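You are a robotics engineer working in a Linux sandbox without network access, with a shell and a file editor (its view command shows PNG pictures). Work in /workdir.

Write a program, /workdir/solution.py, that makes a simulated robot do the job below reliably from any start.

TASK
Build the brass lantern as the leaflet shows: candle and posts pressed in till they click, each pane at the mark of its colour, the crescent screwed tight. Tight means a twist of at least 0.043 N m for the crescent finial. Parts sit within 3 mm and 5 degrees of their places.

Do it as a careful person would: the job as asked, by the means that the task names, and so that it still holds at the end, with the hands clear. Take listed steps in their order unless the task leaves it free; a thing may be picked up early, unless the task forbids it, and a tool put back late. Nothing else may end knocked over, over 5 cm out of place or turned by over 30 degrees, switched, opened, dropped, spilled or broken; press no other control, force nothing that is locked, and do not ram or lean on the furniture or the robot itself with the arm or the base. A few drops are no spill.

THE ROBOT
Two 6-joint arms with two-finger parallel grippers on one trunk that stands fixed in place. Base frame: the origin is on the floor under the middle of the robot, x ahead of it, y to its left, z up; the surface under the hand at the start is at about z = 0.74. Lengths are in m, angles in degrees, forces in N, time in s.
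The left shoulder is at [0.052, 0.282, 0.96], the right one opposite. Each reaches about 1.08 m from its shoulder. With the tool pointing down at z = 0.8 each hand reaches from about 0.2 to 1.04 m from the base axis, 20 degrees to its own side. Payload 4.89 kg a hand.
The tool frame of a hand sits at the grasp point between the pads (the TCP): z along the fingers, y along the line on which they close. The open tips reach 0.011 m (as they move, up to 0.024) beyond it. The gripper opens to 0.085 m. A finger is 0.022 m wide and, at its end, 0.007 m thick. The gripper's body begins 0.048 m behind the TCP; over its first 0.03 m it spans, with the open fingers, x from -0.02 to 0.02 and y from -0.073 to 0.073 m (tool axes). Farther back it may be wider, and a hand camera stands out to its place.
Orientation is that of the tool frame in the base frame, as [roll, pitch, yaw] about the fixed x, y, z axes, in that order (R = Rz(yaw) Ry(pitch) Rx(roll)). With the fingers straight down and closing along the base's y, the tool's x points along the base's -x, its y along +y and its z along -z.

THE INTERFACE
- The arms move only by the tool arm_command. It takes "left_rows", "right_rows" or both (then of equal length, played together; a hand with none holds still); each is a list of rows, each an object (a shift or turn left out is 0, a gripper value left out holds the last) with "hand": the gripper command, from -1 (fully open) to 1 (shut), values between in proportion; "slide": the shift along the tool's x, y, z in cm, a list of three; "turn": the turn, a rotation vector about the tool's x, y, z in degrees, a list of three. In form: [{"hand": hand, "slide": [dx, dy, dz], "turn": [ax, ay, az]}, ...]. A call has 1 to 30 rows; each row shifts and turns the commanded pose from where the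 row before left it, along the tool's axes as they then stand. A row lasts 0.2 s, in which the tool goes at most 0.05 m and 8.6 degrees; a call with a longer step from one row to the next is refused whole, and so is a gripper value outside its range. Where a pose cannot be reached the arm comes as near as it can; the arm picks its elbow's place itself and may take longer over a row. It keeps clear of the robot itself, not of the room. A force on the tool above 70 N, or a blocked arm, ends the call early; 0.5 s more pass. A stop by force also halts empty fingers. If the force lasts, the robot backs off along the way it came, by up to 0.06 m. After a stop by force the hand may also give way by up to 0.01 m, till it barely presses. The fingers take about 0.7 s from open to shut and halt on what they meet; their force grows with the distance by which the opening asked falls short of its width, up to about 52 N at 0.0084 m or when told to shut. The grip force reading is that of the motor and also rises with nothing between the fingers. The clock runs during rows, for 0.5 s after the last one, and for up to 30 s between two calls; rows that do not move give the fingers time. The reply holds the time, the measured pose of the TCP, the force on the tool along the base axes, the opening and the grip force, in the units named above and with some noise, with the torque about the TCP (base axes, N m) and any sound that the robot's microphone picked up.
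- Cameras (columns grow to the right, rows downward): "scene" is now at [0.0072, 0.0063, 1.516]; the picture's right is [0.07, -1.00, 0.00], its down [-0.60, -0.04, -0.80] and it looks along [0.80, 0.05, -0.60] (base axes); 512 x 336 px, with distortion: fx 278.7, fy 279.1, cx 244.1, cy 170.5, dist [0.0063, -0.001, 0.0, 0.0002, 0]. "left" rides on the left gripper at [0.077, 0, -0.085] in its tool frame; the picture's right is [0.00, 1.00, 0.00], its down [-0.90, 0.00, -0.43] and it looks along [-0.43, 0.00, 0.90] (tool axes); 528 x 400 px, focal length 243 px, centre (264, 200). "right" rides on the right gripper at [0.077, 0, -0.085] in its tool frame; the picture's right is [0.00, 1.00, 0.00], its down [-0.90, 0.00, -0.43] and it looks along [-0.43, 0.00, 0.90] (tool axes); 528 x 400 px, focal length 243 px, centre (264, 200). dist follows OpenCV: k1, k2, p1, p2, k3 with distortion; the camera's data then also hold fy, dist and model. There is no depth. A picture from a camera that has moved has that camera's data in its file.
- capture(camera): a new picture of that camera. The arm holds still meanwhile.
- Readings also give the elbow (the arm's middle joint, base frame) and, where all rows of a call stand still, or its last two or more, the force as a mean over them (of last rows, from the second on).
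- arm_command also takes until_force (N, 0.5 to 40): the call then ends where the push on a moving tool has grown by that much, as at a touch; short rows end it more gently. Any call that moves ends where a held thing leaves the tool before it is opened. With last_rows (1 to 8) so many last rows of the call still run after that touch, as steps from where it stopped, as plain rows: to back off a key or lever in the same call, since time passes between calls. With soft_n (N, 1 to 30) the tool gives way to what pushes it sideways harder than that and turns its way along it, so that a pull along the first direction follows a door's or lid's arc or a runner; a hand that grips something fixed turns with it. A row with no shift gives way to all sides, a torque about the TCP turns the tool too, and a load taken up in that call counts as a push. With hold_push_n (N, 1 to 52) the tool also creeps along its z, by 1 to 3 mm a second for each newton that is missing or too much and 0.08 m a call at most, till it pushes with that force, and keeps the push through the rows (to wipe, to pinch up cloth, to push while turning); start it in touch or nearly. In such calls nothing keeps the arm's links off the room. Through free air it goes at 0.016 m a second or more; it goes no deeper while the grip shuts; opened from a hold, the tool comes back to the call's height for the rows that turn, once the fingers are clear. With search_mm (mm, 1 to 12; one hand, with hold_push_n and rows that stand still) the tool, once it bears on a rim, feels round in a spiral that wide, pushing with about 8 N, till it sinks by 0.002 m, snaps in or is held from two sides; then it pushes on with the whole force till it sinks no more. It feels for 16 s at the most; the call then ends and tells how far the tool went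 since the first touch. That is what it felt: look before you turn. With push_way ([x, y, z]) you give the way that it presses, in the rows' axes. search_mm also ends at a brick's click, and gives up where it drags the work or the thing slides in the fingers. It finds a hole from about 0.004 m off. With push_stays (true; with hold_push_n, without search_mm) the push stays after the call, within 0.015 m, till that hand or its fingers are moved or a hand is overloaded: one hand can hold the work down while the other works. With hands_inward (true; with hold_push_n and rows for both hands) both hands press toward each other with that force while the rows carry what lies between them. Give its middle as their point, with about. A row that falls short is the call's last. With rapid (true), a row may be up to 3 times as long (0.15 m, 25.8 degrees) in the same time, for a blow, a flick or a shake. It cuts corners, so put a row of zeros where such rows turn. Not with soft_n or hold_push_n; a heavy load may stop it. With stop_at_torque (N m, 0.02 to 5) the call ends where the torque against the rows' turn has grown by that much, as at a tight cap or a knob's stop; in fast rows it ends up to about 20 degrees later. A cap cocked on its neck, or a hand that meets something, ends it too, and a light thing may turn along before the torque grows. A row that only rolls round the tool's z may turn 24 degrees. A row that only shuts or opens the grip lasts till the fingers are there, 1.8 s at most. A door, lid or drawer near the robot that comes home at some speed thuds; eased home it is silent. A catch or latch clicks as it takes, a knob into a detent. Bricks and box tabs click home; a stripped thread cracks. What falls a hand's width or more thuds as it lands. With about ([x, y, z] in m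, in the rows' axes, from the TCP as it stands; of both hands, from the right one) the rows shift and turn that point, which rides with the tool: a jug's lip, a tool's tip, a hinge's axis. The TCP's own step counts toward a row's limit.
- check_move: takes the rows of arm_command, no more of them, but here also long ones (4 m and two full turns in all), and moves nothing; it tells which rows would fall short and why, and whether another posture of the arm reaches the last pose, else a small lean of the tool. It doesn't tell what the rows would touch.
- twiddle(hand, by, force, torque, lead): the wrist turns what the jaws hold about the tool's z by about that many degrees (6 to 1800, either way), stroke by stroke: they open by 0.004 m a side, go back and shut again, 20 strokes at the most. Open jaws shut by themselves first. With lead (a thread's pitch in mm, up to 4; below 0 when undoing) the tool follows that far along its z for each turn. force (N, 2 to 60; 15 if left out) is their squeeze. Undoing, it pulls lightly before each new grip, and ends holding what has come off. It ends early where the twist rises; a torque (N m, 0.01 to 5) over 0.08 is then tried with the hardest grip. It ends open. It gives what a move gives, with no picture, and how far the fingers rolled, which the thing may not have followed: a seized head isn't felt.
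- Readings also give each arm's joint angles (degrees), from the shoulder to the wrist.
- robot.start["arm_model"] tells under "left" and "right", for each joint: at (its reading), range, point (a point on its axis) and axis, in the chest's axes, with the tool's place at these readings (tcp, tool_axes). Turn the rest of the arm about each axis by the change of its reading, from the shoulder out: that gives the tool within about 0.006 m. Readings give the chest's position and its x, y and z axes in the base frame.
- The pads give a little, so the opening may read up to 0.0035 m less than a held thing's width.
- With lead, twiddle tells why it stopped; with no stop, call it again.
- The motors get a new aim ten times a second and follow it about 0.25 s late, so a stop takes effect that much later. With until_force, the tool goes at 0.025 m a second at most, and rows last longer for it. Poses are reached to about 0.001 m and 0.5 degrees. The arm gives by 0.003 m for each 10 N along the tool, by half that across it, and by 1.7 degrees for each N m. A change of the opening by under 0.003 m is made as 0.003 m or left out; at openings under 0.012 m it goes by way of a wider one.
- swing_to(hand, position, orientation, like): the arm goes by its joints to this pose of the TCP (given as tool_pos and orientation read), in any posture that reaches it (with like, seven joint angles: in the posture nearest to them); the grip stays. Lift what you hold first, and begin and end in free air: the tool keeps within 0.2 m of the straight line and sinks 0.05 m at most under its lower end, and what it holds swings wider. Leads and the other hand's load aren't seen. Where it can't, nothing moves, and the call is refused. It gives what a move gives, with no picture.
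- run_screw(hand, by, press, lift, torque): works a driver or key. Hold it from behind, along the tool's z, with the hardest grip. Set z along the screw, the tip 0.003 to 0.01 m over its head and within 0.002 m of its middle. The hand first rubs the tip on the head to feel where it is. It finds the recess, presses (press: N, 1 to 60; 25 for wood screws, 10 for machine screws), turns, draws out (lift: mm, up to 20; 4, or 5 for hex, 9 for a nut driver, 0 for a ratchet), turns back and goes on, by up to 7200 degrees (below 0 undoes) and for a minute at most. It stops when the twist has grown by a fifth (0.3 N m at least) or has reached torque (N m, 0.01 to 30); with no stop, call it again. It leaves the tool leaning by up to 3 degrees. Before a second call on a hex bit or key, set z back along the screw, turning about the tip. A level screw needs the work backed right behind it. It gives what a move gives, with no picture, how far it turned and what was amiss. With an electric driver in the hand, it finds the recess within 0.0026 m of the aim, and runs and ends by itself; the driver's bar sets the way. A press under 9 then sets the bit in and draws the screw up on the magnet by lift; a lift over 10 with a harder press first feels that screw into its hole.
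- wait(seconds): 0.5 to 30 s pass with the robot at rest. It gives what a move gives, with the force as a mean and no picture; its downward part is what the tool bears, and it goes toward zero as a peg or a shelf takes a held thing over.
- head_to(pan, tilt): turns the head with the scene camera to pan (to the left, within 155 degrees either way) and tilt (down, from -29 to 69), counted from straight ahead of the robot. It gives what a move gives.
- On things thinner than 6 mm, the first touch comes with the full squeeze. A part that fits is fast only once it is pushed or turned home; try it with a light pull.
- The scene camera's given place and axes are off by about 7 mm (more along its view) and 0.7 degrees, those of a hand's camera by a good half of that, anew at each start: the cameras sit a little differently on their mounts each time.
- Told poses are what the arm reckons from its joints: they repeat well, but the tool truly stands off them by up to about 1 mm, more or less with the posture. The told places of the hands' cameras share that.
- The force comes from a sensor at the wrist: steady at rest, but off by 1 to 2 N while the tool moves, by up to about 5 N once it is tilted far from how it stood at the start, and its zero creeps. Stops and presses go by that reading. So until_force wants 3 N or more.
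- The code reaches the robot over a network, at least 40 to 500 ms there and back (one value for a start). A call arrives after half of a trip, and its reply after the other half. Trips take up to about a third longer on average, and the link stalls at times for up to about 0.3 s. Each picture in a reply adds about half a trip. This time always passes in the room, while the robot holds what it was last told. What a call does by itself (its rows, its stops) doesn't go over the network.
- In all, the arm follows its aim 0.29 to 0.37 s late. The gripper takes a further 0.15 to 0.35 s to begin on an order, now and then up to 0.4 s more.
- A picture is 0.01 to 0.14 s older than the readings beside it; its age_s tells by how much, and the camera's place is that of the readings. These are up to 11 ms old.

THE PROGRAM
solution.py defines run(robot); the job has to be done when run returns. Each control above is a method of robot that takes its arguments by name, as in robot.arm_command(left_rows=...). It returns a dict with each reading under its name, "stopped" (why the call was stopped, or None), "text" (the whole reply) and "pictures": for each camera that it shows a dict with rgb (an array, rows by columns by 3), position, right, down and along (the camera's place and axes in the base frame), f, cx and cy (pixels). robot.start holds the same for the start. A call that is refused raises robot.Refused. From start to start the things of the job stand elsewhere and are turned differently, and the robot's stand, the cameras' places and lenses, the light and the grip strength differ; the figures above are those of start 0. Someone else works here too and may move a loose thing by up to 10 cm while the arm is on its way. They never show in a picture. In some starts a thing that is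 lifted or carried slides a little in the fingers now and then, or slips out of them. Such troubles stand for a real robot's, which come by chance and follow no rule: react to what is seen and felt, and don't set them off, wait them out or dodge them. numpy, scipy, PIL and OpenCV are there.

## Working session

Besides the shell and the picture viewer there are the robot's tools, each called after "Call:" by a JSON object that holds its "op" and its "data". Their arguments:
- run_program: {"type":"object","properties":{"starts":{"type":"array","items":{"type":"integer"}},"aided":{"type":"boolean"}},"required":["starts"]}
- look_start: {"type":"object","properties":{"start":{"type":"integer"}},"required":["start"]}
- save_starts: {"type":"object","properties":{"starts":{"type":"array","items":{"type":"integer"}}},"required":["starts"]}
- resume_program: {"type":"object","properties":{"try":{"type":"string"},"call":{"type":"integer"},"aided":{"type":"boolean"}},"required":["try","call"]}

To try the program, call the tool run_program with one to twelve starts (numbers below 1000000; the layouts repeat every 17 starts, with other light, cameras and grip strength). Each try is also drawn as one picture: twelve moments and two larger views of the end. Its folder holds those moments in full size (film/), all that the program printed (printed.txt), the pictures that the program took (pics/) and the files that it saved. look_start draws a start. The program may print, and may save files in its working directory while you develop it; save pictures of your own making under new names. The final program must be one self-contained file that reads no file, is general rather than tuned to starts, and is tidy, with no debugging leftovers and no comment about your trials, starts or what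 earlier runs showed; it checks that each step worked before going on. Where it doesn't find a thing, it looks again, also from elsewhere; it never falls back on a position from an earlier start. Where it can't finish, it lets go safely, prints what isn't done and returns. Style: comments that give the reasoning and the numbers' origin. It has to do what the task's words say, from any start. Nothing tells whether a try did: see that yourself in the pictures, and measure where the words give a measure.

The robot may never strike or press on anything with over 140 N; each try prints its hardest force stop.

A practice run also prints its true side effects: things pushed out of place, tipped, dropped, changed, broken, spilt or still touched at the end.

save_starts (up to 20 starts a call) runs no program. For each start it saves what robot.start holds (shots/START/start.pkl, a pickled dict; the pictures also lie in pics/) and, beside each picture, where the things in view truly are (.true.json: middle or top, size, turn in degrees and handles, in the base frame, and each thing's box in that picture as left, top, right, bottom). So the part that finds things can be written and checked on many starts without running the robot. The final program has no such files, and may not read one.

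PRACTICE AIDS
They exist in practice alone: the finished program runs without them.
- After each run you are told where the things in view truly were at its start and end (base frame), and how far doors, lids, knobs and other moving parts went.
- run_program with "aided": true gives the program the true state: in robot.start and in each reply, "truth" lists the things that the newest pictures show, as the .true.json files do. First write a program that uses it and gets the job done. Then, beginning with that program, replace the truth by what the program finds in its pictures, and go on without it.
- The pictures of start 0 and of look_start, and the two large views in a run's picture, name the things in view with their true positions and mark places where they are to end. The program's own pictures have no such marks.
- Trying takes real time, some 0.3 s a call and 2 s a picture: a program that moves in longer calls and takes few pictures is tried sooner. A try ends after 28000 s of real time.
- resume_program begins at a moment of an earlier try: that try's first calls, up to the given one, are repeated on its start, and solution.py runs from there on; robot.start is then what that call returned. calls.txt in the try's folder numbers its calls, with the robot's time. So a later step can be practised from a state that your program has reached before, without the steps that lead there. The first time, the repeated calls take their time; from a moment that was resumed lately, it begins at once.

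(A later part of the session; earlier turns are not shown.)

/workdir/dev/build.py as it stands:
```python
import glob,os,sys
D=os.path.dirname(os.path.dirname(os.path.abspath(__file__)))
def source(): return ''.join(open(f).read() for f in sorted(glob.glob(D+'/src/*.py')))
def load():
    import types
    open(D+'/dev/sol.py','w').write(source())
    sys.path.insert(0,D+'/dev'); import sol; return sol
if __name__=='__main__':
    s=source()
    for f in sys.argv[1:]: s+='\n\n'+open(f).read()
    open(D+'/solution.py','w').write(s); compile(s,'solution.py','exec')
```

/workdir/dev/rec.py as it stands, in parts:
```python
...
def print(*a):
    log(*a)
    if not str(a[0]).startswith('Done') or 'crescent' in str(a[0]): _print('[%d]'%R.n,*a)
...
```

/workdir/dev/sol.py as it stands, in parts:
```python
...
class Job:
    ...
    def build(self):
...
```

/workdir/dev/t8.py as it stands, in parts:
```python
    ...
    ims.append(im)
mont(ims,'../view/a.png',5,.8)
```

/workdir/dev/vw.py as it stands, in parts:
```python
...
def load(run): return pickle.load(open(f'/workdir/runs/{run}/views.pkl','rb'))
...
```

```bash
cd /workdir/dev; python - <<'EOF'
import pickle,numpy as np
np.set_printoptions(precision=2,suppress=True,linewidth=200)
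C=pickle.load(open('../runs/018_start12/calls.pkl','rb'))
for lo,hi in((262,275),(293,310),(92,107)):
    for c in C:
        if lo<=c['n']<=hi:
            h='left' if 'left_rows' in c['k'] else 'right'; r=c['r']
            print(c['n'],np.array(r[h+'_tool_pos'])*1e3,r[h+'_orientation'],r[h+'_ft_force'],r[h+'_ft_torque'],r[h+'_width'],r.get('heard',''))
    print()
EOF
```

```text
262 [613.9 -96.8 877.8] [-179.9, 11.6, 142.7] [-0.5, 0.3, -0.2] [-0.04, -0.07, 0.02] 0.0127 
263 [613.9 -96.8 877.8] [-179.9, 11.6, 142.7] [-0.6, 0.2, -0.2] [-0.02, -0.07, 0.03] 0.0127 
264 [613.1 -97.3 859.1] [179.8, 12.1, 142.7] [0.3, -0.6, 0.5] [0.08, 0.01, 0.04] 0.0127 
265 [613.1 -97.4 859.1] [179.8, 12.0, 142.7] [0.1, -0.6, 0.0] [0.09, 0.0, 0.04] 0.0127 
266 [613.1 -97.4 859. ] [179.8, 12.1, 142.7] [-0.2, -0.2, 3.7] [0.1, 0.04, 0.04] 0.0127 
267 [613.2 -97.4 859. ] [179.8, 12.1, 142.6] [-0.7, 0.2, 5.4] [0.09, 0.02, 0.04] 0.0127 
268 [613.3 -97.5 858.9] [179.8, 12.1, 142.6] [-1.0, 0.7, 9.5] [0.12, 0.13, 0.03] 0.0127 
269 [613.5 -97.7 858.8] [179.8, 12.2, 142.6] [-1.1, 0.8, 13.0] [0.12, 0.13, 0.03] 0.0127 
270 [613.3 -97.3 858.8] [179.8, 12.4, 142.7] [-0.8, 0.0, 16.9] [0.07, 0.11, 0.03] 0.0127 
271 [614.4 -98.1 858.5] [179.8, 12.5, 142.6] [-0.5, 0.1, 19.7] [0.07, 0.11, 0.03] 0.0127 
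272 [612.9 -96.9 856.4] [179.8, 12.5, 142.6] [-2.2, 4.5, 19.6] [-0.12, 0.23, -0.05] 0.0127 snap
273 [613.  -96.8 856.3] [179.9, 12.4, 142.6] [-1.3, 0.1, 9.2] [-0.17, 0.11, -0.04] 0.0127 
274 [613.  -96.8 856.3] [179.9, 12.4, 142.6] [1.0, 1.2, 0.0] [-0.16, 0.14, -0.04] 0.0292 
275 [603.1 -89.5 904.7] [179.8, 12.0, 142.6] [0.8, 0.6, -1.0] [-0.09, 0.08, -0.02] 0.0292 

293 [666.5 -74.6 877.3] [179.6, 11.7, 143.2] [0.3, 0.3, -1.0] [-0.07, 0.02, 0.02] 0.0127 
294 [666.8 -74.6 878.6] [180.0, 12.0, 143.3] [0.7, 0.2, -0.4] [-0.04, 0.09, -0.01] 0.0127 
295 [665.5 -74.5 878.4] [179.6, 11.7, 143.2] [0.9, 1.0, -1.4] [-0.15, 0.1, -0.03] 0.0127 
296 [665.6 -74.6 878.4] [179.6, 11.7, 143.2] [0.7, 0.8, -1.3] [-0.12, 0.08, -0.02] 0.0127 
297 [666.4 -74.2 859.2] [179.8, 11.8, 143.3] [0.8, -0.2, 0.3] [0.04, 0.16, 0.0] 0.0127 
298 [666.4 -74.2 859.2] [179.8, 11.8, 143.3] [0.6, -0.2, -0.5] [0.05, 0.11, 0.01] 0.0127 
299 [666.5 -74.2 859.1] [179.8, 11.9, 143.3] [0.5, 0.1, 3.5] [0.05, 0.19, 0.01] 0.0127 
300 [666.5 -74.3 859.1] [179.8, 11.9, 143.3] [-0.2, 0.2, 7.2] [0.14, 0.21, 0.02] 0.0127 
301 [666.6 -74.3 859.1] [179.8, 11.9, 143.3] [-0.7, 0.6, 9.1] [0.12, 0.22, 0.01] 0.0127 
302 [666.9 -74.5 859. ] [179.8, 12.0, 143.3] [-0.4, 0.7, 12.5] [0.13, 0.28, 0.01] 0.0127 
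303 [666.5 -74.6 859. ] [179.7, 12.1, 143.3] [0.3, 0.9, 16.0] [0.11, 0.23, 0.0] 0.0127 
304 [666.6 -75.  858.7] [179.7, 12.2, 143.3] [0.3, 0.8, 19.8] [0.14, 0.19, 0.01] 0.0127 
305 [666.9 -74.9 858.5] [179.8, 12.4, 143.3] [0.5, -0.2, 21.1] [0.08, 0.19, 0.01] 0.0127 
306 [667.3 -75.6 858. ] [179.7, 12.6, 143.3] [0.9, -0.2, 23.1] [0.05, 0.05, 0.02] 0.0127 
307 [666.5 -74.  854.9] [179.8, 12.4, 143.3] [-1.8, 2.9, 21.4] [0.11, 0.09, 0.01] 0.0127 snap
308 [666.4 -74.  854.9] [179.8, 12.3, 143.3] [1.3, 0.0, 10.5] [0.07, 0.01, 0.01] 0.0127 
309 [666.4 -73.9 854.8] [179.8, 12.3, 143.3] [0.6, -0.4, -0.6] [0.05, 0.06, 0.01] 0.0292 
310 [656.4 -67.  902.3] [-179.9, 11.9, 143.3] [-0.1, 0.3, -1.2] [-0.05, -0.05, 0.0] 0.0292 

92 [ 657.9 -132.   822.3] [-179.6, 0.6, 174.8] [-0.1, 0.0, -0.1] [0.01, -0.02, 0.0] 0.0356 
93 [ 658.4 -132.   805.8] [179.9, 0.2, 174.3] [1.1, -0.1, 0.4] [0.0, -0.02, 0.01] 0.0356 
94 [ 658.4 -132.   806. ] [179.9, 0.2, 174.3] [1.2, 0.0, 0.6] [0.01, 0.03, 0.01] 0.0356 
95 [ 658.4 -132.   805.1] [179.9, 0.1, 174.3] [0.1, -0.3, 0.3] [0.06, -0.02, 0.02] 0.0356 
96 [ 658.5 -132.   802.9] [179.9, 0.2, 174.3] [0.5, -0.3, 0.7] [0.01, -0.05, 0.02] 0.0356 
97 [ 658.4 -132.1  801.8] [179.9, 0.4, 174.3] [2.4, -0.4, 0.7] [0.0, -0.15, 0.0] 0.0356 
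98 [ 658.7 -132.   801.4] [179.9, 0.2, 174.3] [0.0, -0.4, 4.6] [0.0, -0.03, 0.01] 0.0356 
99 [ 659.  -131.8  801.5] [179.9, 0.2, 174.3] [-0.8, -0.7, 9.4] [0.02, 0.04, 0.0] 0.0356 
100 [ 658.9 -131.7  801.5] [179.9, 0.3, 174.3] [0.0, -1.1, 11.4] [-0.05, 0.01, 0.0] 0.0356 
101 [ 659.3 -131.8  801.4] [-180.0, 0.3, 174.3] [-1.3, -2.0, 16.0] [-0.04, 0.06, 0.0] 0.0356 
102 [ 659.3 -132.   801.3] [179.8, 0.4, 174.3] [-1.5, -0.2, 19.9] [-0.02, 0.06, 0.0] 0.0356 
103 [ 659.4 -131.9  801.3] [179.9, 0.3, 174.3] [-2.9, -2.3, 24.3] [-0.03, 0.15, 0.01] 0.0356 
104 [ 659.1 -132.   801.2] [179.8, 0.6, 174.3] [-1.4, -0.8, 25.5] [0.0, 0.05, 0.01] 0.0356 
105 [ 658.7 -132.2  800.3] [179.9, 0.5, 174.3] [-1.9, -0.9, 28.3] [-0.04, 0.11, 0.01] 0.0356 snap
106 [ 658.7 -132.2  800.3] [179.8, 0.6, 174.3] [3.7, 1.3, 10.4] [-0.01, -0.07, 0.01] 0.0356 
107 [ 658.7 -132.2  800.3] [179.8, 0.6, 174.3] [0.0, -0.2, 0.5] [0.04, 0.01, 0.01] 0.05 
```

```bash
cd /workdir/dev; cat truthw.py; ls layouts ../shots; python - <<'EOF'
import build; build.load()
from sol import *
import pickle,glob,json
ims=[]
for i in range(17):
    im=np.full((240,390,3),255,np.uint8)
    def px(p): return (np.c_[(0.65-p[:,1])*300,(1.25-p[:,0])*300]).astype(np.int32)
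    T=json.load(open(glob.glob(f'../shots/{i}/pics/*scene.true.json')[0]))
    T=T if isinstance(T,list) else T.get('things',T)
    for x in T:
        c=np.array([x.get('centre',x.get('middle'))]); n=x['name']
        r={'base':.075,'crown':.07,'dome':.045,'candle':.028,'finial':.02,'post':.008,'pane':.015}
        for k in r:
            if k in n: cv2.circle(im,tuple(px(c)[0].tolist()),int(r[k]*300),{'base':(0,0,0),'crown':(200,150,0),'dome':(255,0,0),'candle':(120,120,120),'finial':(255,0,255),'post':(0,140,0),'pane':(0,0,255)}[k],1)
    cv2.rectangle(im,tuple(px(np.array([[.81,.16]]))[0].tolist()),tuple(px(np.array([[.6,-.16]]))[0].tolist()),(180,220,255),1)
    cv2.putText(im,str(i),(5,20),0,.6,(0,0,0)); im[0]=0; im[:,0]=0; ims.append(im)
ims+= [ims[0]*0+255]*3
cv2.imwrite('../view/a.png',np.vstack([np.hstack(ims[k:k+4]) for k in range(0,20,4)])[:,:,::-1])
EOF
```

```text
from sol import *
def truth_things(tr):
    out=[]; posts=[]; panes=[]
    for t in tr:
        n=t['name']; x,y,z=t['centre']; F=on_table(x,y,t['yaw'])
        if 'base' in n: out.append(Thing('base',base_shape(),F))
        elif 'pane' in n: out.append(Thing(n,pane_shape(STUFFS.index(n.split()[0])),F@shift(z=.008))); panes.append((x,y,t['yaw']))
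        elif 'post' in n: out.append(Thing('post',POST,F@shift(z=.010))); posts.append((x,y,t['yaw']))
        elif 'crown' in n: out.append(Thing('crown',CROWN,F))
        elif 'dome' in n: out.append(Thing('dome',DOME,F))
        elif 'candle' in n: out.append(Thing('candle',CANDLE,F@resting(CANDLE,turn('y',90))))
    if len(posts)==6: out.append(Thing('post rack',POST_RACK,on_table(*np.mean(posts,0))))
    if len(panes)==6: out.append(Thing('pane rack',PANE_RACK,on_table(*np.mean(panes,0))))
    return out
../shots:
0
1
10
11
12
13
14
15
16
2
3
4
5
6
7
8
9

layouts:
0.pkl
1.pkl
10.pkl
11.pkl
12.pkl
2.pkl
3.pkl
4.pkl
5.pkl
6.pkl
7.pkl
8.pkl
9.pkl
```

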